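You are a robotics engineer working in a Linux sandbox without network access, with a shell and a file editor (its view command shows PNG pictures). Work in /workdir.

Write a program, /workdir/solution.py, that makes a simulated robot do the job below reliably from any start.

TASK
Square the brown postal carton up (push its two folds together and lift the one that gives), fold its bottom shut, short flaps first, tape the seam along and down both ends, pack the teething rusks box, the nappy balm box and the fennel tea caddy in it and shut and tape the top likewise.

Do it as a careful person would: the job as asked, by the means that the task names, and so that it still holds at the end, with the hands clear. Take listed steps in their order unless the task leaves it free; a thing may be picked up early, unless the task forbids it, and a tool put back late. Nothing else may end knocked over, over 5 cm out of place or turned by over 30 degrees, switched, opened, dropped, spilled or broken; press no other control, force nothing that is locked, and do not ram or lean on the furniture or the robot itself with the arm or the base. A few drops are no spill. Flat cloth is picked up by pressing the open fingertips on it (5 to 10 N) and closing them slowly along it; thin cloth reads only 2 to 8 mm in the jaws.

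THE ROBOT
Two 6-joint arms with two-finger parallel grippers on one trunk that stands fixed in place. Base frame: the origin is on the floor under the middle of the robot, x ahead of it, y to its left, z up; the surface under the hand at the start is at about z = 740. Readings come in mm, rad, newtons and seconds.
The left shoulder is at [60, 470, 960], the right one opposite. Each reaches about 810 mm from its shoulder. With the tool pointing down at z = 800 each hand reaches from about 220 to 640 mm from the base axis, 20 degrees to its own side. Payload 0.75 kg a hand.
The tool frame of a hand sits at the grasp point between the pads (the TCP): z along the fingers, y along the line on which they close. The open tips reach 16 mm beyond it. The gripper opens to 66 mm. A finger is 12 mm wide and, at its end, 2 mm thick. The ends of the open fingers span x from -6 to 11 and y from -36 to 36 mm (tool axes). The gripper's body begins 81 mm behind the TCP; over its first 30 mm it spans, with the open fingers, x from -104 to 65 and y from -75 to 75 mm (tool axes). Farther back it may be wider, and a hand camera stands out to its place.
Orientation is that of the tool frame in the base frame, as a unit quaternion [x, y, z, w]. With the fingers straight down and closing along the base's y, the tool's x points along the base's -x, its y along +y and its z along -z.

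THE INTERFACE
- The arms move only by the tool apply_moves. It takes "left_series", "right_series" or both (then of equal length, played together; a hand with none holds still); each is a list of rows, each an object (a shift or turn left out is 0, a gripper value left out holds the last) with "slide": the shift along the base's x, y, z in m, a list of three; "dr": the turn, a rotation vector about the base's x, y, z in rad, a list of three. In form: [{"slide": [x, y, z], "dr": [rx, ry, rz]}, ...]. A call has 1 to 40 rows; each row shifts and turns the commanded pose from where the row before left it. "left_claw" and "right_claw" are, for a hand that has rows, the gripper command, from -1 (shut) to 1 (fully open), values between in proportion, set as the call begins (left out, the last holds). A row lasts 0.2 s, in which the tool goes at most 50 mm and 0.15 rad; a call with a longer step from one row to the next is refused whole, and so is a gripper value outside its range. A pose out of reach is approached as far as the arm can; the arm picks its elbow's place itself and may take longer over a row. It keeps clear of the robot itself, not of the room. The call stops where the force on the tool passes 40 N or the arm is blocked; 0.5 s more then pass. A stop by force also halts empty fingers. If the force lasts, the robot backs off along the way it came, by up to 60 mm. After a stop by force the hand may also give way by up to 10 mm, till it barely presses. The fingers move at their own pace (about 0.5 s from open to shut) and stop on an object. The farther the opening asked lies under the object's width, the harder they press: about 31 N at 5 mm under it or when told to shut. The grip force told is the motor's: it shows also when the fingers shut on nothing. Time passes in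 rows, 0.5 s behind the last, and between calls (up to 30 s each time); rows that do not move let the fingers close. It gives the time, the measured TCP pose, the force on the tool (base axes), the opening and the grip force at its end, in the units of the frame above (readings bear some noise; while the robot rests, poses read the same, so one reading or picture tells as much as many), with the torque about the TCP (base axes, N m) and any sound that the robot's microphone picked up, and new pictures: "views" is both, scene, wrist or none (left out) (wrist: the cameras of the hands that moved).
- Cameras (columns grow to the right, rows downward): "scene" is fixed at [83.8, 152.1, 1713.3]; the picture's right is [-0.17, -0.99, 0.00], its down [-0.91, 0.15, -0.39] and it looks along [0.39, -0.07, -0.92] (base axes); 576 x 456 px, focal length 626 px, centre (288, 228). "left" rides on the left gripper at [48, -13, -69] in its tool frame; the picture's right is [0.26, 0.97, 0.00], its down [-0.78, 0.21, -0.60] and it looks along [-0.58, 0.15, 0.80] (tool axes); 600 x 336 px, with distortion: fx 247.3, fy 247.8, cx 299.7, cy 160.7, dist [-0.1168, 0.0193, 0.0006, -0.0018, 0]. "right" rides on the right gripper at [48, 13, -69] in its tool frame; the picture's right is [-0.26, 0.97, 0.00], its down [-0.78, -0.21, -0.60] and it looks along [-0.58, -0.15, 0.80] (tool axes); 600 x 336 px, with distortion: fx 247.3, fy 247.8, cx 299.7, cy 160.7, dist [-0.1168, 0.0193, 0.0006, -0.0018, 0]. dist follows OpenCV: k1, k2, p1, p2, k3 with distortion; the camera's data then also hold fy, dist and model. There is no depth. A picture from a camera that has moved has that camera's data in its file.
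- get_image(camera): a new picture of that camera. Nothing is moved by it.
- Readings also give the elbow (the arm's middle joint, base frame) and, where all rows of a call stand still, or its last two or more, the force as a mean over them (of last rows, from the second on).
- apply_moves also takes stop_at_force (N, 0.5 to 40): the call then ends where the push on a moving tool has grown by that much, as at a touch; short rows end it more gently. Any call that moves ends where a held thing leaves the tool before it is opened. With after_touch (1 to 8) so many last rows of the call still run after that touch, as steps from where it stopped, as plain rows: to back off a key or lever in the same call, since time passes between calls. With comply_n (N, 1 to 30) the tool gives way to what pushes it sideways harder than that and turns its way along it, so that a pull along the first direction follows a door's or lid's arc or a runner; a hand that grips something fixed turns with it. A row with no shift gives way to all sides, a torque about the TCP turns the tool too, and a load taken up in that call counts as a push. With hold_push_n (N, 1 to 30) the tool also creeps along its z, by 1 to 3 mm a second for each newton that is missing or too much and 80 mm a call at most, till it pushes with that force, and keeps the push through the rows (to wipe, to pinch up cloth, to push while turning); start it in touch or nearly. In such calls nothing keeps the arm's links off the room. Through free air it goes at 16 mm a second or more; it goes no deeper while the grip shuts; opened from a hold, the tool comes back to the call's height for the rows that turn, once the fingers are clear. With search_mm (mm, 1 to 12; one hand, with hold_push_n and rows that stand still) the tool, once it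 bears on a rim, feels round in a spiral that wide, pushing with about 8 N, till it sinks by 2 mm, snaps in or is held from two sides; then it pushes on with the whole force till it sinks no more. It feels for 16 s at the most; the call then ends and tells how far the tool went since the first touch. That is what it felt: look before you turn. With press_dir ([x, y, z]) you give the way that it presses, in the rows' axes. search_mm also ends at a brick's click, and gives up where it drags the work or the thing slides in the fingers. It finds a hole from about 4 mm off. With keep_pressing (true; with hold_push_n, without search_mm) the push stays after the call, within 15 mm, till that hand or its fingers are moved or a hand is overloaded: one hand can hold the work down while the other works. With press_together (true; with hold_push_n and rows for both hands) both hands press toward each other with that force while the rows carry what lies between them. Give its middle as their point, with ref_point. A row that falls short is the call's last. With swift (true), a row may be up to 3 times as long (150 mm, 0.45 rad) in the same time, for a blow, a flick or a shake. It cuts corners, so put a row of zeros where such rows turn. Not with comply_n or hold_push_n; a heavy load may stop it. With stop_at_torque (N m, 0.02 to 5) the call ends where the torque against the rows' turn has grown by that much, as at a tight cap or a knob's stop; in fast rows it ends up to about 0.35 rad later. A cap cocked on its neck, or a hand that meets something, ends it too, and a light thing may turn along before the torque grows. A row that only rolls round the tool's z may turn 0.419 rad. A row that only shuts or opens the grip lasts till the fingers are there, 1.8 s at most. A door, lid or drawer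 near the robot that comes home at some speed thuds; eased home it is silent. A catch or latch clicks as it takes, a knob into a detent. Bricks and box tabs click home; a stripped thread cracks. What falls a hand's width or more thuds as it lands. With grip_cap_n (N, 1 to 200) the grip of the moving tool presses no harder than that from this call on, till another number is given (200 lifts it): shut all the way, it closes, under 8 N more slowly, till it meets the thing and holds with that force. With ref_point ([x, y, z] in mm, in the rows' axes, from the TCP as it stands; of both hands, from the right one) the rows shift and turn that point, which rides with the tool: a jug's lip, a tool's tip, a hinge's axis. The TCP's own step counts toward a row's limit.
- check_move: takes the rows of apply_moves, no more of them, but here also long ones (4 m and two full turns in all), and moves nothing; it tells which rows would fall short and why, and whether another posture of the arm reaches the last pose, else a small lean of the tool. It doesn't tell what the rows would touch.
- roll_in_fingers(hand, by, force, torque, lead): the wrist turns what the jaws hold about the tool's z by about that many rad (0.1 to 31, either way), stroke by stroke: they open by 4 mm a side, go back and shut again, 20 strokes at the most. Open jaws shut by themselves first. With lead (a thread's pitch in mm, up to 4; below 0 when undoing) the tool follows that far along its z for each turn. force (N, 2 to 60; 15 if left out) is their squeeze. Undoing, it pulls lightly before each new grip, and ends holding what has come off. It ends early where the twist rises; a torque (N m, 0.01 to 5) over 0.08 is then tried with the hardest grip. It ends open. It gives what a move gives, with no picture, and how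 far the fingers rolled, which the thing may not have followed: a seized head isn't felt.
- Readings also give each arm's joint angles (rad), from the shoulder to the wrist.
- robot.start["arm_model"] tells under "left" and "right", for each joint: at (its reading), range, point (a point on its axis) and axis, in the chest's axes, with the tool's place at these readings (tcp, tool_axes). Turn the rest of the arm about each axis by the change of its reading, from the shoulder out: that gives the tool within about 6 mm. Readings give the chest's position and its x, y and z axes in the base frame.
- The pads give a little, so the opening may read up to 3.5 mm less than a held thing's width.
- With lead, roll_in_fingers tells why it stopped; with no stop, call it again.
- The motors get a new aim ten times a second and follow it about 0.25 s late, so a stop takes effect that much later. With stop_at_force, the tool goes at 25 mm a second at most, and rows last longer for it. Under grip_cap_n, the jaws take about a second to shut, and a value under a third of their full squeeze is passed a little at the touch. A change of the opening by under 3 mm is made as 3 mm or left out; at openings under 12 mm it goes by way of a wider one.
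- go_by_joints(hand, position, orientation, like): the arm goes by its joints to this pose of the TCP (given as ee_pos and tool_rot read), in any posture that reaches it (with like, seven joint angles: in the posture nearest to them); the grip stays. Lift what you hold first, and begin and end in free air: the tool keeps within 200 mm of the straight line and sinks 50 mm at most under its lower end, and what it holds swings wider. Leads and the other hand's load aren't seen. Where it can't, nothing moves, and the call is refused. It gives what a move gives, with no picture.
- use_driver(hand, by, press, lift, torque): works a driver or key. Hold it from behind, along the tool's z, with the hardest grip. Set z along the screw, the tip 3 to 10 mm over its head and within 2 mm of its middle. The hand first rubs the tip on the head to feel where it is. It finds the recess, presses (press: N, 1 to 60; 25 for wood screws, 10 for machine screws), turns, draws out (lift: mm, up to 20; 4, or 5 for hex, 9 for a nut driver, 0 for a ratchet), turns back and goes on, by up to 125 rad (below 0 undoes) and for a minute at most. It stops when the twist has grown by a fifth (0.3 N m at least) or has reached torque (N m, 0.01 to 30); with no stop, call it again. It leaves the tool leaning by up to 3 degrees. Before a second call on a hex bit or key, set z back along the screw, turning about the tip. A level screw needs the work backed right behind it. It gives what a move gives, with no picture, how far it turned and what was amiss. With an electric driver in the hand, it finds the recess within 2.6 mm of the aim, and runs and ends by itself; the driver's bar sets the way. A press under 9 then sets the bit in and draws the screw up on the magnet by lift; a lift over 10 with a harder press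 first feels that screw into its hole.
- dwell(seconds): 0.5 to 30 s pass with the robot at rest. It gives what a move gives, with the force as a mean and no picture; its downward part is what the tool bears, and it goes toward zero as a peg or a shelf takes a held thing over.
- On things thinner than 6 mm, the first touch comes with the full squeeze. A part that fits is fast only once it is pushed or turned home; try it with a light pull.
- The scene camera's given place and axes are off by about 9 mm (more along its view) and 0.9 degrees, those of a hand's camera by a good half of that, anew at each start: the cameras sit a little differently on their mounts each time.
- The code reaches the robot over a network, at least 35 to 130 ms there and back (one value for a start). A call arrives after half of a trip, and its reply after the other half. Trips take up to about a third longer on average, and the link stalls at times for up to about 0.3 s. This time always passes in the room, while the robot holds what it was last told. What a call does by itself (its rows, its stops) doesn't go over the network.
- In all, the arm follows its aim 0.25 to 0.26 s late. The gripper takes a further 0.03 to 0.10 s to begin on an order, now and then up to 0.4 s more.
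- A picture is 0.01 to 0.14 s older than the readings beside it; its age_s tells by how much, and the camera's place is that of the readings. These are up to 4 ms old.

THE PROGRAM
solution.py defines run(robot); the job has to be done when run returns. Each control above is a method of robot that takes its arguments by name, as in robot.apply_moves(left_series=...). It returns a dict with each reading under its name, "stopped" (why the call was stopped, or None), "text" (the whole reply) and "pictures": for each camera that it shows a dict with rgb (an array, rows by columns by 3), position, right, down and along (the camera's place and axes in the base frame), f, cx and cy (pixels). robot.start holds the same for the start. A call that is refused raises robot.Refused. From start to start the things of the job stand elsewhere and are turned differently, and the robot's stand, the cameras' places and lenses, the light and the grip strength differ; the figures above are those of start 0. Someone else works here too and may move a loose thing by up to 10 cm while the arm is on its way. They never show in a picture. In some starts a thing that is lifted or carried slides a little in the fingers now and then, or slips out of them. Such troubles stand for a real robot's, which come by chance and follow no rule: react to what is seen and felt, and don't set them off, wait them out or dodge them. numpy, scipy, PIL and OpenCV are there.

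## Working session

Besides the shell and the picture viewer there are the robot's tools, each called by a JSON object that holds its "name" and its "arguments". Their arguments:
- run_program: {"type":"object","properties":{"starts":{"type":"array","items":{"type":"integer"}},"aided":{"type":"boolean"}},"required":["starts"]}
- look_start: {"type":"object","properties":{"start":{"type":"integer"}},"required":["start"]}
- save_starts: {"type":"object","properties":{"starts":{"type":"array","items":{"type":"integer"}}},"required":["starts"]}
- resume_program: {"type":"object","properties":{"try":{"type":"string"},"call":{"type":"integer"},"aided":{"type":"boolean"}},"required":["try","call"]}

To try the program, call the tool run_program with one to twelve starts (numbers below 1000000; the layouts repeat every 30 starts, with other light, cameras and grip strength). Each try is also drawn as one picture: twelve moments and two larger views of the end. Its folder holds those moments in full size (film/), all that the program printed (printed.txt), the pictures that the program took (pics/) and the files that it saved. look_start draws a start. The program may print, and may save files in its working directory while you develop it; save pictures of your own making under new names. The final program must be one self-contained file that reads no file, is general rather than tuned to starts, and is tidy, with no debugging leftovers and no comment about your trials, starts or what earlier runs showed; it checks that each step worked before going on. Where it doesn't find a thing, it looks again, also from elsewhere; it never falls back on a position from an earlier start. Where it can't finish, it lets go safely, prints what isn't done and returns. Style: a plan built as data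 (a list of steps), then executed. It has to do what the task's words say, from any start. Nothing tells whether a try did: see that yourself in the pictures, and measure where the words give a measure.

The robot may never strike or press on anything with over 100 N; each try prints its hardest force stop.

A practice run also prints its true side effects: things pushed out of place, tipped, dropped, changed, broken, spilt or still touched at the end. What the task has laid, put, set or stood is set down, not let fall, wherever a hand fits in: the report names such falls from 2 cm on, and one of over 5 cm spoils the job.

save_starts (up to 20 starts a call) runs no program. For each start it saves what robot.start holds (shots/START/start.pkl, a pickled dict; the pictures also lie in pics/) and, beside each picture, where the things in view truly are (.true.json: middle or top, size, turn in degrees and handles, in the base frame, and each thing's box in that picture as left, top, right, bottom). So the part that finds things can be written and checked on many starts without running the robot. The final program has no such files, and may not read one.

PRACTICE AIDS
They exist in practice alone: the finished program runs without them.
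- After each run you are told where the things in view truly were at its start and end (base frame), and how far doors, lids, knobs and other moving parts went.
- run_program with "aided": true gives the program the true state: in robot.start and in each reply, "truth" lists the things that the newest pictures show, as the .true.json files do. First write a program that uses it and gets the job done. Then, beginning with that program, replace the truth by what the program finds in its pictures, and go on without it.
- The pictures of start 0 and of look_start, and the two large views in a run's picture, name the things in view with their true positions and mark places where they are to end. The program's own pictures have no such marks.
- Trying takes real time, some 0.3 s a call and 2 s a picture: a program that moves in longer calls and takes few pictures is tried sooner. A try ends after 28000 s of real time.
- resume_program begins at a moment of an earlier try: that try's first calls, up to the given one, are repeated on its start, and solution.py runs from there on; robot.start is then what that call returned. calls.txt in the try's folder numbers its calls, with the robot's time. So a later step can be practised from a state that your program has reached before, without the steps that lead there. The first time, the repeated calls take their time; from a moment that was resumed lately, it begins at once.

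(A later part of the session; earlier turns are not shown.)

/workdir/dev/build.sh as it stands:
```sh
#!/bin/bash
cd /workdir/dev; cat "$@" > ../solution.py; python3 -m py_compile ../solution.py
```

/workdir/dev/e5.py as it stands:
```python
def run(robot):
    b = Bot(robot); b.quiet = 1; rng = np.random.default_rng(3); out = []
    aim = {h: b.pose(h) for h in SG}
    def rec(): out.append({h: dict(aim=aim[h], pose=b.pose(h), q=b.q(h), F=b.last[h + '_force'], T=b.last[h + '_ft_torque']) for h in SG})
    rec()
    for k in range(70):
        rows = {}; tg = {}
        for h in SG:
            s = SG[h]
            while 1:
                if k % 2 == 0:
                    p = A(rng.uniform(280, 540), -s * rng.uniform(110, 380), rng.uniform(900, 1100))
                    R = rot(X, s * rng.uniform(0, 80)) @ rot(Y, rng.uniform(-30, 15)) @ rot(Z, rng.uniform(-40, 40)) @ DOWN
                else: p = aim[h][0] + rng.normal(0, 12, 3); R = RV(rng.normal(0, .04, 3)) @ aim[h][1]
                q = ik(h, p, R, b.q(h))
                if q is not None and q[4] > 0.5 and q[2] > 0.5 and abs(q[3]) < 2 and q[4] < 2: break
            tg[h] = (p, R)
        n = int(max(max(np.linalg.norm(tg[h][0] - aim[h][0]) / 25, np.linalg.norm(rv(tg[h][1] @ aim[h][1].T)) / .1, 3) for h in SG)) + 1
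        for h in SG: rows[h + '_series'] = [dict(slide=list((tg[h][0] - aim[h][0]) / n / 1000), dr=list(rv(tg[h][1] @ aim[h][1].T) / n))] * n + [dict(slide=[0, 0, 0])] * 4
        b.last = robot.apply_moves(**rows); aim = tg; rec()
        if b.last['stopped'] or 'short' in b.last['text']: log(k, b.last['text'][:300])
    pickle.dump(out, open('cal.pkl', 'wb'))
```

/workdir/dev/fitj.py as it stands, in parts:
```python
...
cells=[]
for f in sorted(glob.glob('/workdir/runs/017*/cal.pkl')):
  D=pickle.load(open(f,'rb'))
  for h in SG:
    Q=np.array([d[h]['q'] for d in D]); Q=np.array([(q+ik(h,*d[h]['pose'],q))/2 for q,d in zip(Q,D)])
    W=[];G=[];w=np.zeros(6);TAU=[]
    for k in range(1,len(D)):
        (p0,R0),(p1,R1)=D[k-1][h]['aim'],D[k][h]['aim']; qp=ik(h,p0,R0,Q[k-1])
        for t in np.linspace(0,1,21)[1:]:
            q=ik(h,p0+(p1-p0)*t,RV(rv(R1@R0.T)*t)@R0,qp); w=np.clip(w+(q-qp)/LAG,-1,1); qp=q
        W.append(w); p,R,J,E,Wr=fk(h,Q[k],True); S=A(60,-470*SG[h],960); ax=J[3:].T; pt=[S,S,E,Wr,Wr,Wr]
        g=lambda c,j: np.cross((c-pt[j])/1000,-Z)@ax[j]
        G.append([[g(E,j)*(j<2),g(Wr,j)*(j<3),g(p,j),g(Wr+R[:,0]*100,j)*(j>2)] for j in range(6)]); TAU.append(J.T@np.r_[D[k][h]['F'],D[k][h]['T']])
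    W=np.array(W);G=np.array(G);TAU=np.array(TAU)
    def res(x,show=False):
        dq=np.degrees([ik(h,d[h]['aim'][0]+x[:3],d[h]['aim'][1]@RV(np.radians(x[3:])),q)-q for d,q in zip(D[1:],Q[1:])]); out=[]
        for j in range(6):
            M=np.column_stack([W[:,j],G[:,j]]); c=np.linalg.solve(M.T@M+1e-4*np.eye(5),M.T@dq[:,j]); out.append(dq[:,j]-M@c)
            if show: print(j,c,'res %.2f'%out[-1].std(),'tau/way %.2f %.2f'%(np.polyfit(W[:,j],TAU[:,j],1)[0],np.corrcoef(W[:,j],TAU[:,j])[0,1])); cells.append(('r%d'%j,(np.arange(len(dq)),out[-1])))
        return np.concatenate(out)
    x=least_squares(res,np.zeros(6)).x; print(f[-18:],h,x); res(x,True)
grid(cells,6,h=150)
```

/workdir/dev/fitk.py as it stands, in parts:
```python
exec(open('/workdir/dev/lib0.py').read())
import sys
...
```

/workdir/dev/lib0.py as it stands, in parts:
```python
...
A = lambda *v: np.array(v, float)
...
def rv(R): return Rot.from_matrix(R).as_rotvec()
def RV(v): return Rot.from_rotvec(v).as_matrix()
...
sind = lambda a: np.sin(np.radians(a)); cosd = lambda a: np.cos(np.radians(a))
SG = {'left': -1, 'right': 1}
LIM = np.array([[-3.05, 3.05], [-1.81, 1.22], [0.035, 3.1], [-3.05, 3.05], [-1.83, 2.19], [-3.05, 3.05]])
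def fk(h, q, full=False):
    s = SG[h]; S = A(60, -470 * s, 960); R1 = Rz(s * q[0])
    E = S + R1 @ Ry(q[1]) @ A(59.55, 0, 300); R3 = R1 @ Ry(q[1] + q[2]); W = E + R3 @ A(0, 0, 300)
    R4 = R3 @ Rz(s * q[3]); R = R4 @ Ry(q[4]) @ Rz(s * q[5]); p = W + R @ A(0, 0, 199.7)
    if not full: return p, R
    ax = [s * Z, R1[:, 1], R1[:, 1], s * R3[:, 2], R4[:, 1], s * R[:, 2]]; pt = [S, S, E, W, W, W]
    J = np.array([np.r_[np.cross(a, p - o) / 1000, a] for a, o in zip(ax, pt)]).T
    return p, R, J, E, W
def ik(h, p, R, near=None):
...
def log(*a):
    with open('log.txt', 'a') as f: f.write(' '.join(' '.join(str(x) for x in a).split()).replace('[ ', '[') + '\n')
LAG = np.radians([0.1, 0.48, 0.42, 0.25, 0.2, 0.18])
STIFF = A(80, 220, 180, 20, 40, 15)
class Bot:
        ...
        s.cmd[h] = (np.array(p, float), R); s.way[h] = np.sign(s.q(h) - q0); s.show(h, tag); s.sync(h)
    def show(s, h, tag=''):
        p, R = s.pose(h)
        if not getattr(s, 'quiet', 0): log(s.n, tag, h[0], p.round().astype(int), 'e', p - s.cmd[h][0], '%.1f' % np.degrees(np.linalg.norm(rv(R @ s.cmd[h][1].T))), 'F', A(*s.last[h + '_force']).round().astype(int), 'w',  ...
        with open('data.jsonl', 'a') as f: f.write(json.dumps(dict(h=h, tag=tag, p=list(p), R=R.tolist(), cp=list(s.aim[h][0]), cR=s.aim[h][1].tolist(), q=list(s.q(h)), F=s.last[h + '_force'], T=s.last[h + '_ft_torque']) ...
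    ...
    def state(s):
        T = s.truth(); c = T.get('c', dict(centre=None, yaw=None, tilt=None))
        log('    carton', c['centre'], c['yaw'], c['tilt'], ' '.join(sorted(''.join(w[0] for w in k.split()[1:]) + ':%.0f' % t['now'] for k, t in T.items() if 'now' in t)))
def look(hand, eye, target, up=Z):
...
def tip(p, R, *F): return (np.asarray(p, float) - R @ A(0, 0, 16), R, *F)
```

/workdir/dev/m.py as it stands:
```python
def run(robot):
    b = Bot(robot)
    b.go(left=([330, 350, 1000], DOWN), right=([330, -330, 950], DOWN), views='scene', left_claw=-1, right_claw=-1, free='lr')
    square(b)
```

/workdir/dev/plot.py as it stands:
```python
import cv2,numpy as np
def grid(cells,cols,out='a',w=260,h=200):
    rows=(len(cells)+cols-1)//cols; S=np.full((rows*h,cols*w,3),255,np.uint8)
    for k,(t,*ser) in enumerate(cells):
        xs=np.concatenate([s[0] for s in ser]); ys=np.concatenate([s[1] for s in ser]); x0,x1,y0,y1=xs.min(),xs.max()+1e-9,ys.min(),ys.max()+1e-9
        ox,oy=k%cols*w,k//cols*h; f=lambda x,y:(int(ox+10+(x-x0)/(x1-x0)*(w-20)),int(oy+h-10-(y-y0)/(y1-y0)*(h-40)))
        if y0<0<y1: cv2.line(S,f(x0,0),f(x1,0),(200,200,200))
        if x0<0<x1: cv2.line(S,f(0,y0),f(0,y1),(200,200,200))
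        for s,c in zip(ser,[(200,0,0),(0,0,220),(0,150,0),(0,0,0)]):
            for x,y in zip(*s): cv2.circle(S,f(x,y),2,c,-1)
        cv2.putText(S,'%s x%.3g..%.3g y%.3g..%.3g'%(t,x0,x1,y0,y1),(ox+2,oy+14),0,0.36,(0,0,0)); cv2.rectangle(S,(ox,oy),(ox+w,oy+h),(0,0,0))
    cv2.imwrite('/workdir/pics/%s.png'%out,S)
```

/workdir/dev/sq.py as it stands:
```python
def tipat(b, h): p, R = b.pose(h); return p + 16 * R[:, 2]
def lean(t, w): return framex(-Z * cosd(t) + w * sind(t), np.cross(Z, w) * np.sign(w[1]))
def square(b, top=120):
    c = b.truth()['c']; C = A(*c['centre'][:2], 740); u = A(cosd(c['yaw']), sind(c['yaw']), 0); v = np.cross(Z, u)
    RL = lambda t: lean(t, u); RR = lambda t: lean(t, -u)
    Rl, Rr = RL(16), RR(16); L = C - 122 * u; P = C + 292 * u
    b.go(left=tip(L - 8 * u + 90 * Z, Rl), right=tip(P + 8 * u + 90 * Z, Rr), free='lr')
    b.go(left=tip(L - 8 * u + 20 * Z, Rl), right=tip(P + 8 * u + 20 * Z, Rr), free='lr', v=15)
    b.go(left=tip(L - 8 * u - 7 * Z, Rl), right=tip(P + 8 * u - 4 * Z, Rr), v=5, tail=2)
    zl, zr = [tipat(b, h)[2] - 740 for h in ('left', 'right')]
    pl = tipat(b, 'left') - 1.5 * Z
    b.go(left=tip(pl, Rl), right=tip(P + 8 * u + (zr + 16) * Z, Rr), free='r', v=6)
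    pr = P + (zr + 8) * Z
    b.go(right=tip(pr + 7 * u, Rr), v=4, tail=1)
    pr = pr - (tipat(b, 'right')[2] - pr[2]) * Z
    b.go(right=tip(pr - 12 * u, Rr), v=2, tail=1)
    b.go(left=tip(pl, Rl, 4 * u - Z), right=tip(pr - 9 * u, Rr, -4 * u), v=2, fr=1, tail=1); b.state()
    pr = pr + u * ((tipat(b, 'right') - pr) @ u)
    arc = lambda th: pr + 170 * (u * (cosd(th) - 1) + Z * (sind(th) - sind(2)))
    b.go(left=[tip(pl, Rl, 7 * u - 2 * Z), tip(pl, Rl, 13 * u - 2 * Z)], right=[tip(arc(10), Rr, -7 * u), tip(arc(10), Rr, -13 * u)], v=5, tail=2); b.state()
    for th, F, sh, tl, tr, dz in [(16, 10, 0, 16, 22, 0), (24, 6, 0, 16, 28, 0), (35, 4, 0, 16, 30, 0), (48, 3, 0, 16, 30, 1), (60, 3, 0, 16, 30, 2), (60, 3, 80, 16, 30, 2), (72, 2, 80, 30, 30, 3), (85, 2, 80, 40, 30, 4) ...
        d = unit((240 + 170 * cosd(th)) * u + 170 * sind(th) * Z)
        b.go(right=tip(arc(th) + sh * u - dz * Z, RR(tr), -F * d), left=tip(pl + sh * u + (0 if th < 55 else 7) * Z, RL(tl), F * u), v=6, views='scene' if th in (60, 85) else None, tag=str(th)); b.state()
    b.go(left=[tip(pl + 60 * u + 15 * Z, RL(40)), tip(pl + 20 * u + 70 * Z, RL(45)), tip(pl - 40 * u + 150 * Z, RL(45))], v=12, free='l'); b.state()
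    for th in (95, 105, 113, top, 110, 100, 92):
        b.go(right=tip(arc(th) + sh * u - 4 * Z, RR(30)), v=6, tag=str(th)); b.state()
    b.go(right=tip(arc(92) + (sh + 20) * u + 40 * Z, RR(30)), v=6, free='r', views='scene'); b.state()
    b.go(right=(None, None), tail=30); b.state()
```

View /workdir/pics/a.png

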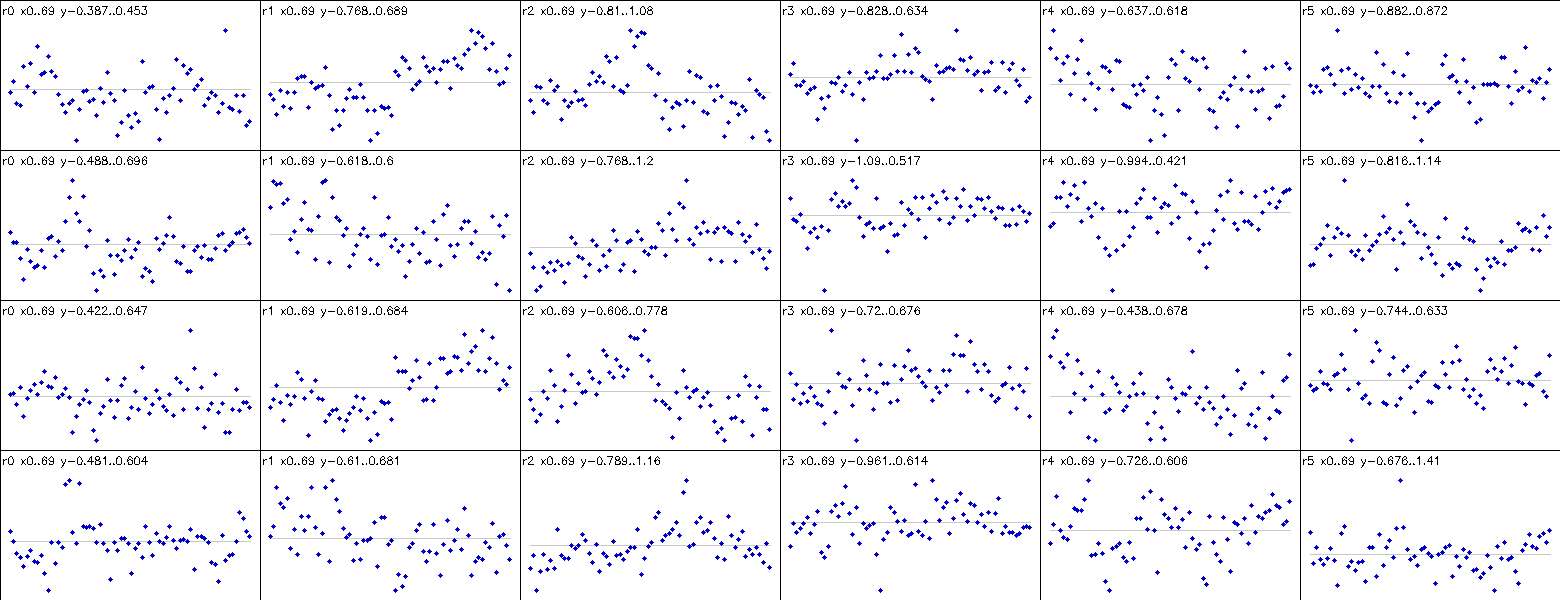

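```bash
cd /workdir; head -c 700 runs/017_start3/calls.txt; echo; cat > /tmp/g.py <<'E'
import re
s=open('/workdir/dev/fitj.py').read()
s=s.replace("  for h in SG:\n","""  for h in SG:
    A0=[d[h]['aim'] for d in D]; O=[d[{'left':'right','right':'left'}[h]].get('aim0',d[{'left':'right','right':'left'}[h]]['aim']) for d in D]; p,R=A0[0]
    for k in range(1,len(D)):
        n=int(max(max(np.linalg.norm(a[k][0]-a[k-1][0])/25,np.linalg.norm(rv(a[k][1]@a[k-1][1].T))/.1,3) for a in (A0,O)))+1
        p=p+np.round((A0[k][0]-A0[k-1][0])/n/1000,int(sys.argv[1]))*1000*n; R=RV(np.round(rv(A0[k][1]@A0[k-1][1].T)/n,int(sys.argv[2]))*n)@R
        D[k][h]['aim0']=A0[k]; D[k][h]['aim']=(p,R)
""",1).replace("'/workdir/runs/017*/cal.pkl'))","'/workdir/runs/017*/cal.pkl'))[:1]")
open('/tmp/h.py','w').write(s)
E
python3 /tmp/g.py; for a in "4 9" "3 9" "9 3" "4 3" "4 4"; do echo $a; python3 /tmp/h.py $a | grep -o 'res [0-9.]*' | tr '\n' ' '; echo; done
```

```text
1 4.2 s apply_moves
2 6.3 s apply_moves
3 9.7 s apply_moves
4 11.9 s apply_moves
5 15.7 s apply_moves
6 17.9 s apply_moves
7 21.2 s apply_moves
8 23.4 s apply_moves
9 26.8 s apply_moves
10 28.9 s apply_moves
11 32.1 s apply_moves
12 34.3 s apply_moves
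13 38.2 s apply_moves
14 40.4 s apply_moves
15 43.8 s apply_moves
16 46.0 s apply_moves
17 49.3 s apply_moves
18 51.5 s apply_moves
19 54.5 s apply_moves
20 56.6 s apply_moves
21 59.8 s apply_moves
22 62.0 s apply_moves
23 65.0 s apply_moves
24 67.2 s apply_moves
25 70.3 s apply_moves
26 72.5 s apply_moves
27 75.9 s apply_moves
28 78.0 s apply_moves
29 82.4 s apply_moves
30 84.6 s apply_moves
31 87.5 s apply_moves
32 89.7 s apply_moves
33 93.1 
4 9
res 0.15 res 0.19 res 0.28 res 0.18 res 0.21 res 0.26 res 0.16 res 0.23 res 0.23 res 0.22 res 0.21 res 0.30 
3 9
res 1.94 res 0.70 res 1.31 res 1.06 res 1.54 res 1.32 
9 3
res 0.30 res 0.51 res 0.54 res 0.70 res 0.51 res 0.60 res 0.34 res 0.34 res 0.48 res 0.65 res 0.46 res 0.74 
4 3
res 0.29 res 0.31 res 0.38 res 0.66 res 0.55 res 0.51 res 0.32 res 0.34 res 0.33 res 0.64 res 0.43 res 0.70 
4 4
res 0.14 res 0.20 res 0.28 res 0.17 res 0.21 res 0.27 res 0.17 res 0.24 res 0.24 res 0.25 res 0.21 res 0.36 Traceback (most recent call last):
  File "/tmp/h.py", line 21, in <module>
    q=ik(h,p0+(p1-p0)*t,RV(rv(R1@R0.T)*t)@R0,qp); w=np.clip(w+(q-qp)/LAG,-1,1); qp=q
                                                               ~^~~
TypeError: unsupported operand type(s) for -: 'NoneType' and 'float'
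```

```bash
cd /workdir; python3 - <<'E'
s=open('dev/e5.py').read()
s=s.replace("""        for h in SG: rows[h + '_series'] = [dict(slide=list((tg[h][0] - aim[h][0]) / n / 1000), dr=list(rv(tg[h][1] @ aim[h][1].T) / n))] * n + [dict(slide=[0, 0, 0])] * 4
""","""        for h in SG:
            dp, dr = np.round((tg[h][0] - aim[h][0]) / n / 1000, 4), np.round(rv(tg[h][1] @ aim[h][1].T) / n, 3)
            rows[h + '_series'] = [dict(slide=list(dp), dr=list(dr))] * n + [dict(slide=[0, 0, 0])] * (k % 3)
            tg[h] = (aim[h][0] + dp * n * 1000, RV(dr * n) @ aim[h][1])
""")
open('dev/e5.py','w').write(s)
E
dev/build.sh lib0.py e5.py; sed -i 's/017\*/018*/' dev/fitj.py
```

```text
(no output)
```

{"name": "run_program", "arguments": {"starts": [5], "aided": true}}

```text
start 5: the program ran to its end; ended at 157 s after 70 calls; force stops 0; side effects: none; picture: runs/018_start5/film.png
truly, at the start (base frame, mm): brown postal carton middle [446.0, 0.0, 742.0], turned -89.0 degrees; teething rusks box middle [556.0, 310.0, 779.0], turned -95.0 degrees; brown postal carton inside top [401.0, -1.0, 828.0], turned -89.0 degrees; nappy balm box middle [382.0, 325.0, 761.0], turned -91.0 degrees; fennel tea caddy middle [469.0, 317.0, 780.0], turned -95.0 degrees; brown postal carton front bottom flap middle [352.0, -2.0, 742.0], turned to 0.0 degrees (shut 90.0, open 0.0); brown postal carton left bottom flap middle [355.0, 33.0, 749.0], turned to 0.0 degrees (shut 90.0, open 0.0); brown postal carton back bottom flap middle [356.0, -172.0, 752.0], turned to 0.0 degrees (shut 90.0, open 0.0); brown postal carton left wall middle [445.0, 35.0, 749.0], turned to 2.0 degrees (shut 90.0, open 0.0); brown postal carton back wall middle [450.0, -170.0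, 752.0], turned to 178.0 degrees (shut 90.0, open 0.0); brown postal carton left top flap middle [535.0, 38.0, 749.0], turned to 0.0 degrees (shut 90.0, open 0.0); brown postal carton front top flap middle [540.0, 3.0, 742.0], turned to 0.0 degrees (shut 90.0, open 0.0); brown postal carton back top flap middle [544.0, -167.0, 752.0], turned to 0.0 degrees (shut 90.0, open 0.0); cream goods tray middle [471.0, 317.0, 747.0], turned -95.0 degrees
truly, at the end (base frame, mm): brown postal carton middle [446.0, 0.0, 742.0], turned -89.0 degrees; teething rusks box middle [556.0, 310.0, 779.0], turned -95.0 degrees; brown postal carton inside top [401.0, -1.0, 828.0], turned -89.0 degrees; nappy balm box middle [382.0, 325.0, 761.0], turned -91.0 degrees; fennel tea caddy middle [469.0, 317.0, 780.0], turned -95.0 degrees; red tape gun middle [534.0, -415.0, 769.0], turned 15.0 degrees; brown postal carton right wall middle [451.0, -205.0, 745.0], turned to 2.0 degrees (shut 90.0, open 0.0); brown postal carton right top flap middle [541.0, -203.0, 745.0], turned to -0.0 degrees (shut 90.0, open 0.0); brown postal carton back wall middle [450.0, -170.0, 752.0], turned to 178.0 degrees (shut 90.0, open 0.0); brown postal carton back top flap middle [544.0, -167.0, 752.0], turned to 0.0 degrees (shut 90.0, open 0.0); brown postal carton right bottom flap middle [361.0, -207.0, 745.0], turned to -0.0 degrees (shut 90.0, open 0.0); brown postal carton back bottom flap middle [356.0, -172.0, 752.0], turned to 0.0 degrees (shut 90.0, open 0.0); brown postal carton left top flap middle [535.0, 38.0, 749.0], turned to 0.0 degrees (shut 90.0, open 0.0); brown postal carton left wall middle [445.0, 35.0, 749.0], turned to 2.0 degrees (shut 90.0, open 0.0); brown postal carton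 front top flap middle [540.0, 3.0, 742.0], turned to 0.0 degrees (shut 90.0, open 0.0); brown postal carton left bottom flap middle [355.0, 33.0, 749.0], turned to 0.0 degrees (shut 90.0, open 0.0)
truly, parts that move: brown postal carton front bottom flap turns from 90 (shut) to 0 (open) degrees: 0 at the start, 0 to 0 on the way, 0 at the end; brown postal carton left bottom flap turns from 90 (shut) to 0 (open) degrees: 0 at the start, 0 to 0 on the way, 0 at the end; brown postal carton back bottom flap turns from 90 (shut) to 0 (open) degrees: 0 at the start, 0 to 0 on the way, 0 at the end; brown postal carton left wall turns from 90 (shut) to 0 (open) degrees: 2 at the start, 2 to 2 on the way, 2 at the end; brown postal carton back wall turns from 90 (shut) to 0 (open) degrees: 178 at the start, 178 to 178 on the way, 178 at the end; brown postal carton left top flap turns from 90 (shut) to 0 (open) degrees: 0 at the start, 0 to 0 on the way, 0 at the end; brown postal carton front top flap turns from 90 (shut) to 0 (open) degrees: 0 at the start, 0 to 0 on the way, 0 at the end; brown postal carton back top flap turns from 90 (shut) to 0 (open) degrees: 0 at the start, 0 to 0 on the way, 0 at the end
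```

```bash
cd /workdir; python3 dev/fitj.py
```

```text
018_start5/cal.pkl left [-0.33  0.61  6.34  0.85 -0.74 -0.37]
0 [0.16 0.   0.   0.   0.  ] res 0.13 tau/way -0.17 -0.16
1 [ 0.66 -0.8  -1.82 -0.27  0.  ] res 0.19 tau/way -0.59 -0.55
2 [ 0.4   0.   -0.64 -0.92  0.  ] res 0.21 tau/way -2.08 -0.93
3 [ 0.19  0.    0.   -2.15  1.29] res 0.19 tau/way -0.05 -0.12
4 [ 0.13  0.    0.   -1.28  0.67] res 0.19 tau/way 0.40 0.24
5 [ 0.21  0.    0.    0.   -0.24] res 0.28 tau/way -0.00 -0.02
018_start5/cal.pkl right [ 0.72  0.93 10.11 -1.08 -0.64  0.15]
0 [0.15 0.   0.   0.   0.  ] res 0.14 tau/way -0.00 -0.00
1 [ 0.53 -0.98 -1.   -0.51  0.  ] res 0.21 tau/way -0.54 -0.52
2 [ 0.41  0.   -0.56 -1.1   0.  ] res 0.21 tau/way -2.08 -0.95
3 [ 0.24  0.    0.   -2.39 -0.57] res 0.26 tau/way 0.14 0.29
4 [ 0.16  0.    0.   -1.32  0.53] res 0.21 tau/way 0.28 0.19
5 [0.2  0.   0.   0.   1.66] res 0.36 tau/way 0.01 0.18
```

```bash
cd /workdir; python3 - <<'E'
s=open('dev/fitj.py').read()
s=s.replace("W=[];G=[]","V=[];W=[];G=[]")
s=s.replace("        W.append(w);","""        n=int(max(max(np.linalg.norm(D[k][a]['aim'][0]-D[k-1][a]['aim'][0])/25,np.linalg.norm(rv(D[k][a]['aim'][1]@D[k-1][a]['aim'][1].T))/.1,3) for a in SG))+1
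        v=np.degrees(q-ik(h,p1-(p1-p0)/n,RV(-rv(R1@R0.T)/n)@R1,q)); V.append([v*((k-1)%3==t) for t in range(3)])
        W.append(w);""")
s=s.replace("W=np.array(W);","V=np.array(V);W=np.array(W);").replace("np.column_stack([W[:,j],G[:,j]])","np.column_stack([W[:,j],G[:,j],V[:,:,j]])").replace("np.eye(5)","np.eye(8)")
s=s.replace("print(j,c,'res %.2f'%out[-1].std(),'tau/way %.2f %.2f'%(np.polyfit(W[:,j],TAU[:,j],1)[0],np.corrcoef(W[:,j],TAU[:,j])[0,1]))","print(j,c,'res %.2f'%out[-1].std())")
s=s.replace("        return np.concatenate(out)","""        if show:
            e=np.array([fk(h,q,True)[2][:3]@np.radians(r)*1000 for q,r in zip(Q[1:],np.array(out).T)]); print('cart',e.std(0),'step',(e[1::2]-e[::2]).std(0)); cells.extend([('c%d'%j,(np.arange(len(e)),e[:,j%3])) for j in range(6)])
        return np.concatenate(out)""")
open('dev/fitj.py','w').write(s)
E
python3 dev/fitj.py
```

```text
018_start5/cal.pkl left [-0.24  0.57  6.43  0.84 -0.75 -0.38]
0 [ 0.17  0.    0.    0.    0.    0.04 -0.03 -0.03] res 0.12
1 [ 0.64 -0.99 -1.69 -0.35  0.    0.05  0.03 -0.03] res 0.19
2 [ 0.4   0.   -0.81 -0.85  0.    0.03 -0.01 -0.05] res 0.19
3 [ 0.15  0.    0.   -2.12  1.77  0.03  0.01  0.02] res 0.18
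4 [ 0.12  0.    0.   -1.18  0.68  0.01  0.   -0.01] res 0.19
5 [ 0.19  0.    0.    0.   -0.6   0.01  0.    0.01] res 0.28
cart [0.65 0.73 1.24] step [0.79 0.98 1.53]
018_start5/cal.pkl right [ 0.85  0.92 10.15 -1.07 -0.67  0.27]
0 [ 0.18  0.    0.    0.    0.   -0.04 -0.06  0.02] res 0.13
1 [ 0.47 -1.18 -0.72 -0.72  0.    0.05  0.08  0.03] res 0.21
2 [ 0.32  0.    0.07 -1.6   0.    0.06  0.03  0.09] res 0.19
3 [ 0.17  0.    0.   -2.33 -0.56  0.05  0.03  0.04] res 0.25
4 [ 0.17  0.    0.   -1.22  1.    0.   -0.1   0.02] res 0.20
5 [ 0.08  0.    0.    0.   -0.38  0.02  0.07  0.06] res 0.33
cart [0.74 0.63 1.25] step [1.03 0.64 1.49]
```

View /workdir/pics/a.png

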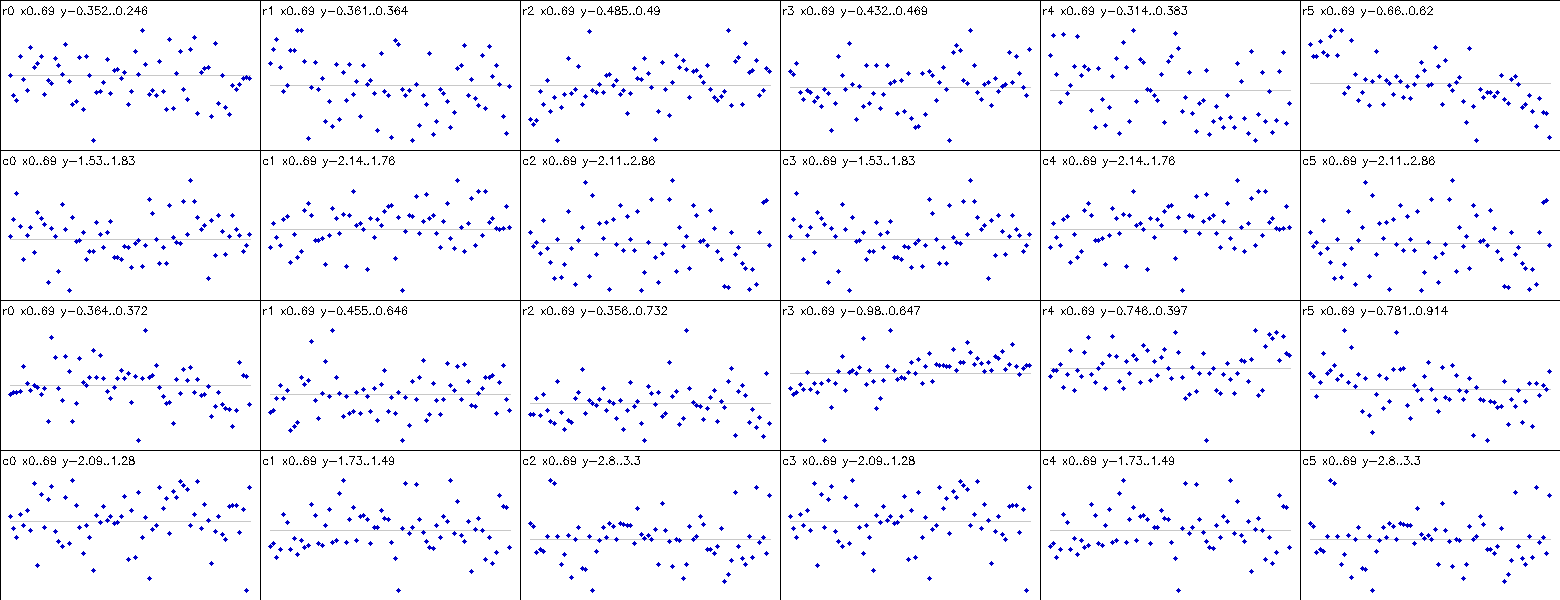

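```bash
cd /workdir
python3 - <<'E'
s=open('/workdir/dev/lib0.py').read()
head=s[:s.index('LAG = np.radians')]; tail=s[s.index('    def show(s, h'):]
mid='''LAG = np.radians([0.16, 0.55, 0.38, 0.17, 0.14, 0.15])
STIFF = A(80, 220, 180, 20, 40, 15)
def sag(h, q):
    p, R, J, E, W = fk(h, q, True); S = A(60, -470 * SG[h], 960)
    g = lambda c, o, j: np.cross(c - o, Z) @ J[3:, j] / 1000
    return np.radians([0, 1.1 * g(E, S, 1) + 1.2 * g(W, S, 1) + 0.5 * g(p, S, 1), 0.4 * g(W, E, 2) + 1.2 * g(p, E, 2), 2.2 * g(p, W, 3), 1.2 * g(p, W, 4), 0])
def load(h, q, F): return fk(h, q, True)[2][:3].T @ F / STIFF
class Bot:
    def __init__(s, robot):
        s.r = robot; s.last = robot.start; s.n = 0; s.cmd = {}; s.aim = {}; s.way = {}; s.F = {}; s.carry = {h: np.zeros(3) for h in SG}
        for h in SG:
            s.cmd[h] = s.pose(h); s.way[h] = np.zeros(6); s.F[h] = np.zeros(3); s.aim[h] = s.servo(h, ik(h, *s.pose(h), s.q(h)))
    def pose(s, h):
        return np.array(s.last[h + '_ee_pos'], float), Rot.from_quat(s.last[h + '_tool_rot']).as_matrix()
    def q(s, h): return np.delete(A(*s.last[h + '_joint angles']), 2)
    def servo(s, h, q): return fk(h, q + sag(h, q) + LAG * s.way[h] + load(h, q, s.carry[h]))
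    def sync(s, h, gain=0.7):
        (p, R), (pc, Rc), (pa, Ra) = s.pose(h), s.cmd[h], s.aim[h]
        s.aim[h] = (pa + gain * (p - pc), RV(gain * rv(R @ Rc.T)) @ Ra)
    def go(s, left=None, right=None, v=30., w=0.11, tail=0, tag='', free='', fr=3., **kw):
        T = {h: t for h, t in (('left', left), ('right', right)) if t is not None}
        T = {h: (t if isinstance(t, list) else [t]) for h, t in T.items()}
        rows = {h: [] for h in T}; cm = {h: [] for h in T}; start = dict(s.cmd); Fs = dict(s.F)
        for k in range(max(len(t) for t in T.values())):
            d = {}; P0 = dict(s.cmd); F0 = dict(s.F)
            for h in T:
                p0, R0 = s.cmd[h]
                p1, R1, *F = T[h][min(k, len(T[h]) - 1)]; s.F[h] = np.array(F[0], float) if F else np.zeros(3)
                p1 = p0 if p1 is None else np.array(p1, float); R1 = R0 if R1 is None else R1
                d[h] = (p1 - p0, rv(R1 @ R0.T)); s.cmd[h] = (p1, R1)
            n = int(np.ceil(max(max(np.linalg.norm(a) / v, np.linalg.norm(b) / w, np.linalg.norm(s.F[h] - F0[h]) / fr, 1) for h, (a, b) in d.items())))
            for h in T:
                cm[h] += [(P0[h][0] + d[h][0] * i / n, RV(d[h][1] * i / n) @ P0[h][1], F0[h] + (s.F[h] - F0[h]) * i / n) for i in range(1, n + 1)]
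        for h in T:
            q = ik(h, *start[h], s.q(h)); bad = False
            if q is None: q = s.q(h)
            qt = q + load(h, q, Fs[h])
            for p, R, F in cm[h] + cm[h][-1:] * tail:
                q1 = ik(h, p, R, q)
                if q1 is None: log('!! reach', tag, h, p); raise RuntimeError('reach ' + tag)
                if not bad and ((q1 < LIM[:, 0]).any() or (q1 > LIM[:, 1]).any() or np.abs(q1 - q).max() > 0.5): log('!! joints', tag, h, p, np.degrees(q), np.degrees(q1)); bad = True
                q = q1; q1 = q + load(h, q, F); s.way[h] = np.clip(s.way[h] + (q1 - qt) / np.radians(0.15), -1, 1); qt = q1
                pa, Ra = s.servo(h, qt)
                dp, dr = pa - s.aim[h][0], rv(Ra @ s.aim[h][1].T)
                dp = np.round(dp * min(1, 49 / (np.linalg.norm(dp) + 1e-9)), 1); dr = np.round(dr * min(1, 0.147 / (np.linalg.norm(dr) + 1e-9)), 3)
                s.aim[h] = (s.aim[h][0] + dp, RV(dr) @ s.aim[h][1])
                rows[h].append({'slide': list(np.round(dp / 1000, 4)), 'dr': list(dr)})
        n = len(rows[h]); views = kw.pop('views', None)
        for i in range(0, n, 40):
            k2 = dict(kw)
            if views and i + 40 >= n: k2['views'] = views
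            s.last = s.r.apply_moves(**{h + '_series': rows[h][i:i + 40] for h in T}, **k2); s.n += 1
            if s.last['stopped']: log('STOP', s.last['stopped']); break
        for k in s.last:
            if not any(w in k for w in ('left', 'right', 'chest', 'text', 'time_s', 'stopped', 'truth', 'pictures', 'stops')) or 'short' in k: log('  >>', k, s.last[k])
        for h in T:
            s.show(h, tag)
            if s.last['stopped']: s.aim[h] = s.cmd[h] = s.pose(h); s.F[h] = np.zeros(3)
            elif h[0] in free: s.sync(h)
        return s.last
'''
tail=tail.replace("'w', s.last[h + '_grip_width'], 'q', np.degrees(s.q(h)).round().astype(int))","*(('w', s.last[h + '_grip_width'], 'q', np.degrees(s.q(h)).round().astype(int)) if getattr(s, 'more', 0) else ()))")
import re
tail=re.sub(r"        with open\('data.jsonl'.*\n","",tail)
tail=tail.replace("if 'now' in t)))","if 'now' in t and 'back wall' not in k and 'right wall' not in k and abs(t['now']) > 1.5)))")
open('/workdir/dev/lib1.py','w').write(head+mid+tail)
s=open('/workdir/dev/sq.py').read()
a=s.index("    Rl, Rr = RL(16)"); z=s.index("    for th, F, sh")
s=s[:a]+'''    Rl, Rr = RL(16), RR(22); L = C - 122 * u; P = C + 292 * u
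    b.go(left=tip(L - 8 * u + 90 * Z, Rl), right=tip(P + 8 * u + 90 * Z, Rr), free='lr', tail=1)
    b.go(left=tip(L - 8 * u + 20 * Z, Rl), right=tip(P + 8 * u + 20 * Z, Rr), free='lr', v=15, tail=1)
    b.go(left=tip(L - 8 * u - 6 * Z, Rl), right=tip(P + 8 * u - 6 * Z, Rr), v=5, tail=2)
    zl, zr = [tipat(b, h)[2] - 740 for h in ('left', 'right')]
    pl = tipat(b, 'left'); pr = P + (zr + 7.5) * Z
    b.go(left=tip(pl, Rl, -8 * Z), right=tip(pr + 10 * u, Rr), v=4, tail=1)
    b.go(right=tip(pr + 6 * u, Rr), v=2, tail=1, free='r')
    b.go(right=tip(pr - 11 * u, Rr), v=2, tail=1)
    b.go(left=tip(pl, Rl, 2 * u - 10 * Z), right=tip(pr - 9 * u, Rr, -4 * u), v=2, fr=1, tail=1); b.state()
    pr = pr + u * ((tipat(b, 'right') - pr) @ u)
    arc = lambda th: pr + 170 * (u * (cosd(th) - 1) + Z * (sind(th) - sind(2)))
    b.go(left=[tip(pl, Rl, 3 * u - 10 * Z), tip(pl, Rl, 6 * u - 12 * Z)], right=[tip(arc(10), RR(28), -6 * u), tip(arc(10), RR(28), -13 * u)], v=5, tail=2); b.state()
'''+s[z:]
s=s.replace("(16, 10, 0, 16, 22, 0)","(16, 10, 0, 16, 28, 0)").replace("RL(tl), F * u)","RL(tl), F * u / 2 - (F * Z if th < 55 else 0))")
open('/workdir/dev/sq.py','w').write(s)
E
dev/build.sh lib1.py sq.py m.py; echo 'cat $(ls -d /workdir/runs/* | tail -${2:-1} | head -1)/log.txt | tail -n +${1:-1}' > dev/L; chmod +x dev/L
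```

```text
(no output)
```

{"name": "run_program", "arguments": {"starts": [5], "aided": true}}

```text
start 5: the program ran to its end; ended at 58 s after 27 calls; force stops 0; side effects: none; picture: runs/019_start5/film.png
truly, at the start (base frame, mm): brown postal carton middle [446.0, 0.0, 742.0], turned -89.0 degrees; teething rusks box middle [556.0, 310.0, 779.0], turned -95.0 degrees; brown postal carton inside top [401.0, -1.0, 828.0], turned -89.0 degrees; nappy balm box middle [382.0, 325.0, 761.0], turned -91.0 degrees; fennel tea caddy middle [469.0, 317.0, 780.0], turned -95.0 degrees; brown postal carton front bottom flap middle [352.0, -2.0, 742.0], turned to 0.0 degrees (shut 90.0, open 0.0); brown postal carton left bottom flap middle [355.0, 33.0, 749.0], turned to 0.0 degrees (shut 90.0, open 0.0); brown postal carton back bottom flap middle [356.0, -172.0, 752.0], turned to 0.0 degrees (shut 90.0, open 0.0); brown postal carton left wall middle [445.0, 35.0, 749.0], turned to 2.0 degrees (shut 90.0, open 0.0); brown postal carton back wall middle [450.0, -170.0, 752.0], turned to 178.0 degrees (shut 90.0, open 0.0); brown postal carton left top flap middle [535.0, 38.0, 749.0], turned to 0.0 degrees (shut 90.0, open 0.0); brown postal carton front top flap middle [540.0, 3.0, 742.0], turned to 0.0 degrees (shut 90.0, open 0.0); brown postal carton back top flap middle [544.0, -167.0, 752.0], turned to 0.0 degrees (shut 90.0, open 0.0); cream goods tray middle [471.0, 317.0, 747.0], turned -95.0 degrees
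truly, at the end (base frame, mm): brown postal carton middle [450.0, -64.0, 742.0], turned -89.0 degrees; teething rusks box middle [556.0, 310.0, 779.0], turned -95.0 degrees; brown postal carton inside top [405.0, -65.0, 828.0], turned -89.0 degrees; nappy balm box middle [382.0, 325.0, 761.0], turned -91.0 degrees; fennel tea caddy middle [469.0, 317.0, 780.0], turned -95.0 degrees; brown postal carton back wall middle [452.0, -168.0, 880.0], turned to 127.5 degrees (shut 90.0, open 0.0); brown postal carton back bottom flap middle [359.0, -170.0, 880.0], turned to 0.0 degrees (shut 90.0, open 0.0); brown postal carton back top flap middle [546.0, -165.0, 880.0], turned to 0.0 degrees (shut 90.0, open 0.0); brown postal carton right wall middle [454.0, -237.0, 810.0], turned to 52.5 degrees (shut 90.0, open 0.0); brown postal carton right bottom flap middle [364.0, -240.0, 810.0], turned to -0.0 degrees (shut 90.0, open 0.0); brown postal carton right top flap middle [544.0, -235.0, 810.0], turned to -0.0 degrees (shut 90.0, open 0.0); brown postal carton left wall middle [448.0, 6.0, 812.0], turned to 52.5 degrees (shut 90.0, open 0.0); cream goods tray middle [471.0, 317.0, 747.0], turned -95.0 degrees; brown postal carton left bottom flap middle [358.0, 3.0, 812.0], turned to 0.0 degrees (shut 90.0, open 0.0); brown postal carton left top flap middle [538.0, 8.0, 812.0], turned to 0.0 degrees (shut 90.0, open 0.0); brown postal carton front bottom flap middle [356.0, -67.0, 742.0], turned to 0.0 degrees (shut 90.0, open 0.0)
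truly, parts that move: brown postal carton front bottom flap turns from 90 (shut) to 0 (open) degrees: 0 at the start, 0 to 0 on the way, 0 at the end; brown postal carton left bottom flap turns from 90 (shut) to 0 (open) degrees: 0 at the start, 0 to 0 on the way, 0 at the end; brown postal carton back bottom flap turns from 90 (shut) to 0 (open) degrees: 0 at the start, 0 to 0 on the way, 0 at the end; brown postal carton left wall turns from 90 (shut) to 0 (open) degrees: 2 at the start, 2 to 119.9 on the way, 52.5 at the end; brown postal carton back wall turns from 90 (shut) to 0 (open) degrees: 178 at the start, 60.1 to 178 on the way, 127.5 at the end; brown postal carton left top flap turns from 90 (shut) to 0 (open) degrees: 0 at the start, 0 to 0 on the way, 0 at the end; brown postal carton front top flap turns from 90 (shut) to 0 (open) degrees: 0 at the start, 0 to 0.1 on the way, 0.1 at the end; brown postal carton back top flap turns from 90 (shut) to 0 (open) degrees: 0 at the start, 0 to 0 on the way, 0 at the end
```

```bash
cd /workdir; dev/L
```

```text
1 l [329 351 999] e [-0.6 0.6 -0.8] 0.3 F [8 -4 2]
1 r [330 -330 948] e [0.4 -0.3 -1.8] 0.5 F [7 4 1]
2 l [443 133 848] e [-0.9 -1.4 2.1] 0.2 F [-8 6 3]
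2 r [452 -304 844] e [0.4 2.2 -1.2] 0.2 F [-7 -1 1]
3 l [442 132 776] e [-1.7 -2.2 0.7] 0.4 F [1 0 4]
3 r [450 -307 774] e [-1.2 -1. -0.3] 0.4 F [0 0 4]
4 l [444 135 757] e [-0.2 0.4 7.4] 0.3 F [-14 12 20]
4 r [450 -308 752] e [-1.5 -1.7 3.6] 0.6 F [-12 -5 15]
5 l [443 135 757] e [-0.4 -0. 0.1] 0.2 F [1 -1 18]
5 r [450 -310 758] e [-0.9 -2. -1.5] 0.2 F [9 3 -8]
6 r [450 -306 759] e [-1.3 -1.9 -0.8] 0.5 F [-4 0 -4]
7 r [453 -288 760] e [2.1 -1. 0.5] 0.2 F [-8 -2 3]
8 l [443 135 757] e [-0.4 -0. 0.1] 0.2 F [-1 3 21]
8 r [454 -286 762] e [2.8 3.2 1.7] 0.7 F [2 -4 0]
carton [447.0, 12.0, 742.0] -89.0 0 lw:2
9 l [443 135 757] e [-0.2 -0. -0. ] 0.9 F [-7 12 25]
9 r [454 -284 786] e [2.9 0.5 2.9] 2.1 F [0 -16 -4]
carton [447.0, 12.0, 742.0] -88.0 0 lw:11
10 16 l [443 135 757] e [-0.2 0.1 0.2] 1.0 F [-5 8 14]
10 16 r [455 -281 802] e [3.7 -0.3 1.5] 2.6 F [0 -10 -6]
carton [447.0, 11.0, 742.0] -88.0 0 lw:17
11 24 l [443 135 757] e [-0.2 -0. 0.3] 0.5 F [0 2 9]
11 24 r [453 -274 823] e [2.2 -1.4 0.2] 1.6 F [0 -5 -6]
carton [447.0, 11.0, 742.0] -89.0 0 lw:24
12 35 l [443 135 757] e [-0.3 0.1 0.4] 0.5 F [-7 6 3]
12 35 r [453 -259 850] e [2.2 -1.9 -1. ] 0.7 F [2 -4 -5]
carton [447.0, 10.0, 742.0] -89.0 0 lw:35
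13 48 l [444 136 757] e [0.4 0.8 0.5] 0.6 F [-5 5 2]
13 48 r [453 -234 878] e [2.7 -2.1 -0.2] 1.0 F [0 -3 -5]
carton [448.0, 10.0, 742.0] -89.0 0 lw:48
14 60 l [448 141 758] e [4.9 6. -5.5] 1.1 F [4 1 -6]
14 60 r [452 -203 898] e [2.3 -0.6 -0.7] 0.8 F [-1 -3 -4]
carton [450.0, 15.0, 743.0] -90.0 0 lw:59
15 60 l [450 61 762] e [5.5 6. -1.4] 0.9 F [-9 13 3]
15 60 r [453 -281 899] e [1.9 1.3 0.5] 0.9 F [10 0 -2]
carton [452.0, -64.0, 744.0] -90.0 1 lw:60
16 72 l [449 64 757] e [4.6 6.1 -5.3] 1.2 F [12 -6 -6]
16 72 r [453 -252 914] e [3. -1.7 2. ] 0.4 F [-3 -4 -2]
carton [451.0, -65.0, 743.0] -89.0 0 lw:70
17 85 l [450 67 756] e [4.7 6.6 -4.2] 0.9 F [2 0 0]
17 85 r [454 -213 923] e [3.9 -0.4 4.7] 1.1 F [-7 -5 4]
carton [451.0, -65.0, 744.0] -89.0 1 lw:84
18 l [445 183 898] e [2.2 1.5 -4.4] 0.4 F [9 -4 -4]
carton [450.0, -64.0, 742.0] -89.0 0 lw:84
19 95 r [453 -184 925] e [3.9 -1.2 6.3] 1.0 F [-8 -5 4]
carton [450.0, -64.0, 742.0] -89.0 0 lw:93
20 105 r [452 -152 920] e [3.1 1.7 7.1] 1.2 F [-6 -5 5]
carton [450.0, -64.0, 742.0] -89.0 0 lw:104
21 113 r [450 -128 913] e [1.4 3.7 7.3] 1.3 F [-6 -4 4]
carton [450.0, -64.0, 742.0] -89.0 0 lw:112
22 120 r [448 -107 903] e [-0.1 5.6 7.1] 1.2 F [-7 -5 4]
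carton [450.0, -64.0, 742.0] -89.0 0 lw:120
23 110 r [450 -134 916] e [1.3 5. 6.9] 1.1 F [9 8 2]
carton [450.0, -64.0, 742.0] -89.0 0 lw:110
24 100 r [450 -164 923] e [1.3 4.5 6.3] 1.3 F [8 5 2]
carton [450.0, -64.0, 742.0] -89.0 0 lw:100
25 92 r [451 -187 925] e [1.7 4.6 5.8] 1.1 F [7 4 2]
carton [450.0, -64.0, 742.0] -89.0 0 lw:92
26 r [451 -210 962] e [1.1 1.3 -1.1] 0.3 F [1 2 -5]
carton [450.0, -64.0, 742.0] -89.0 0 lw:52
27 r [452 -212 966] e [1.9 -0.4 3. ] 0.4 F [6 1 -2]
carton [450.0, -64.0, 742.0] -89.0 0 lw:52
```

```bash
cd /workdir
cat > dev/m.py <<'E'
def run(robot):
    b = Bot(robot); b.quiet = 1; u = A(cosd(-89), sind(-89), 0); p = tipat(b, 'right') - 5 * Z
    H = p - 170 * (u * cosd(120) + Z * sind(120)); arc = lambda th: H + 170 * (u * cosd(th) + Z * sind(th)); R = lean(30, -u)
    def back(th0):
        for th in range(th0 - 10, 69, -10): b.go(right=tip(arc(th), R), v=8)
        b.go(right=tip(arc(62) - 3 * Z, R), v=8); b.state()
        b.go(right=tip(arc(52) - 5 * Z, R), v=8); b.state()
    b.go(right=tip(arc(120), R)); robot.dwell(seconds=30); robot.dwell(seconds=30); log('held 60 s'); back(120)
    for top in (140, 155, 168):
        for th in list(range(60, top, 10)) + [top]: b.go(right=tip(arc(th) - 3 * Z, R), v=8)
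        log('top', top); b.state()
        for th in range(top - 10, 69, -10):
            b.go(right=tip(arc(th) - 2 * Z, R), v=8)
            if th < 110: log(th); b.state()
E
dev/build.sh lib1.py sq.py m.py
```

```text
(no output)
```

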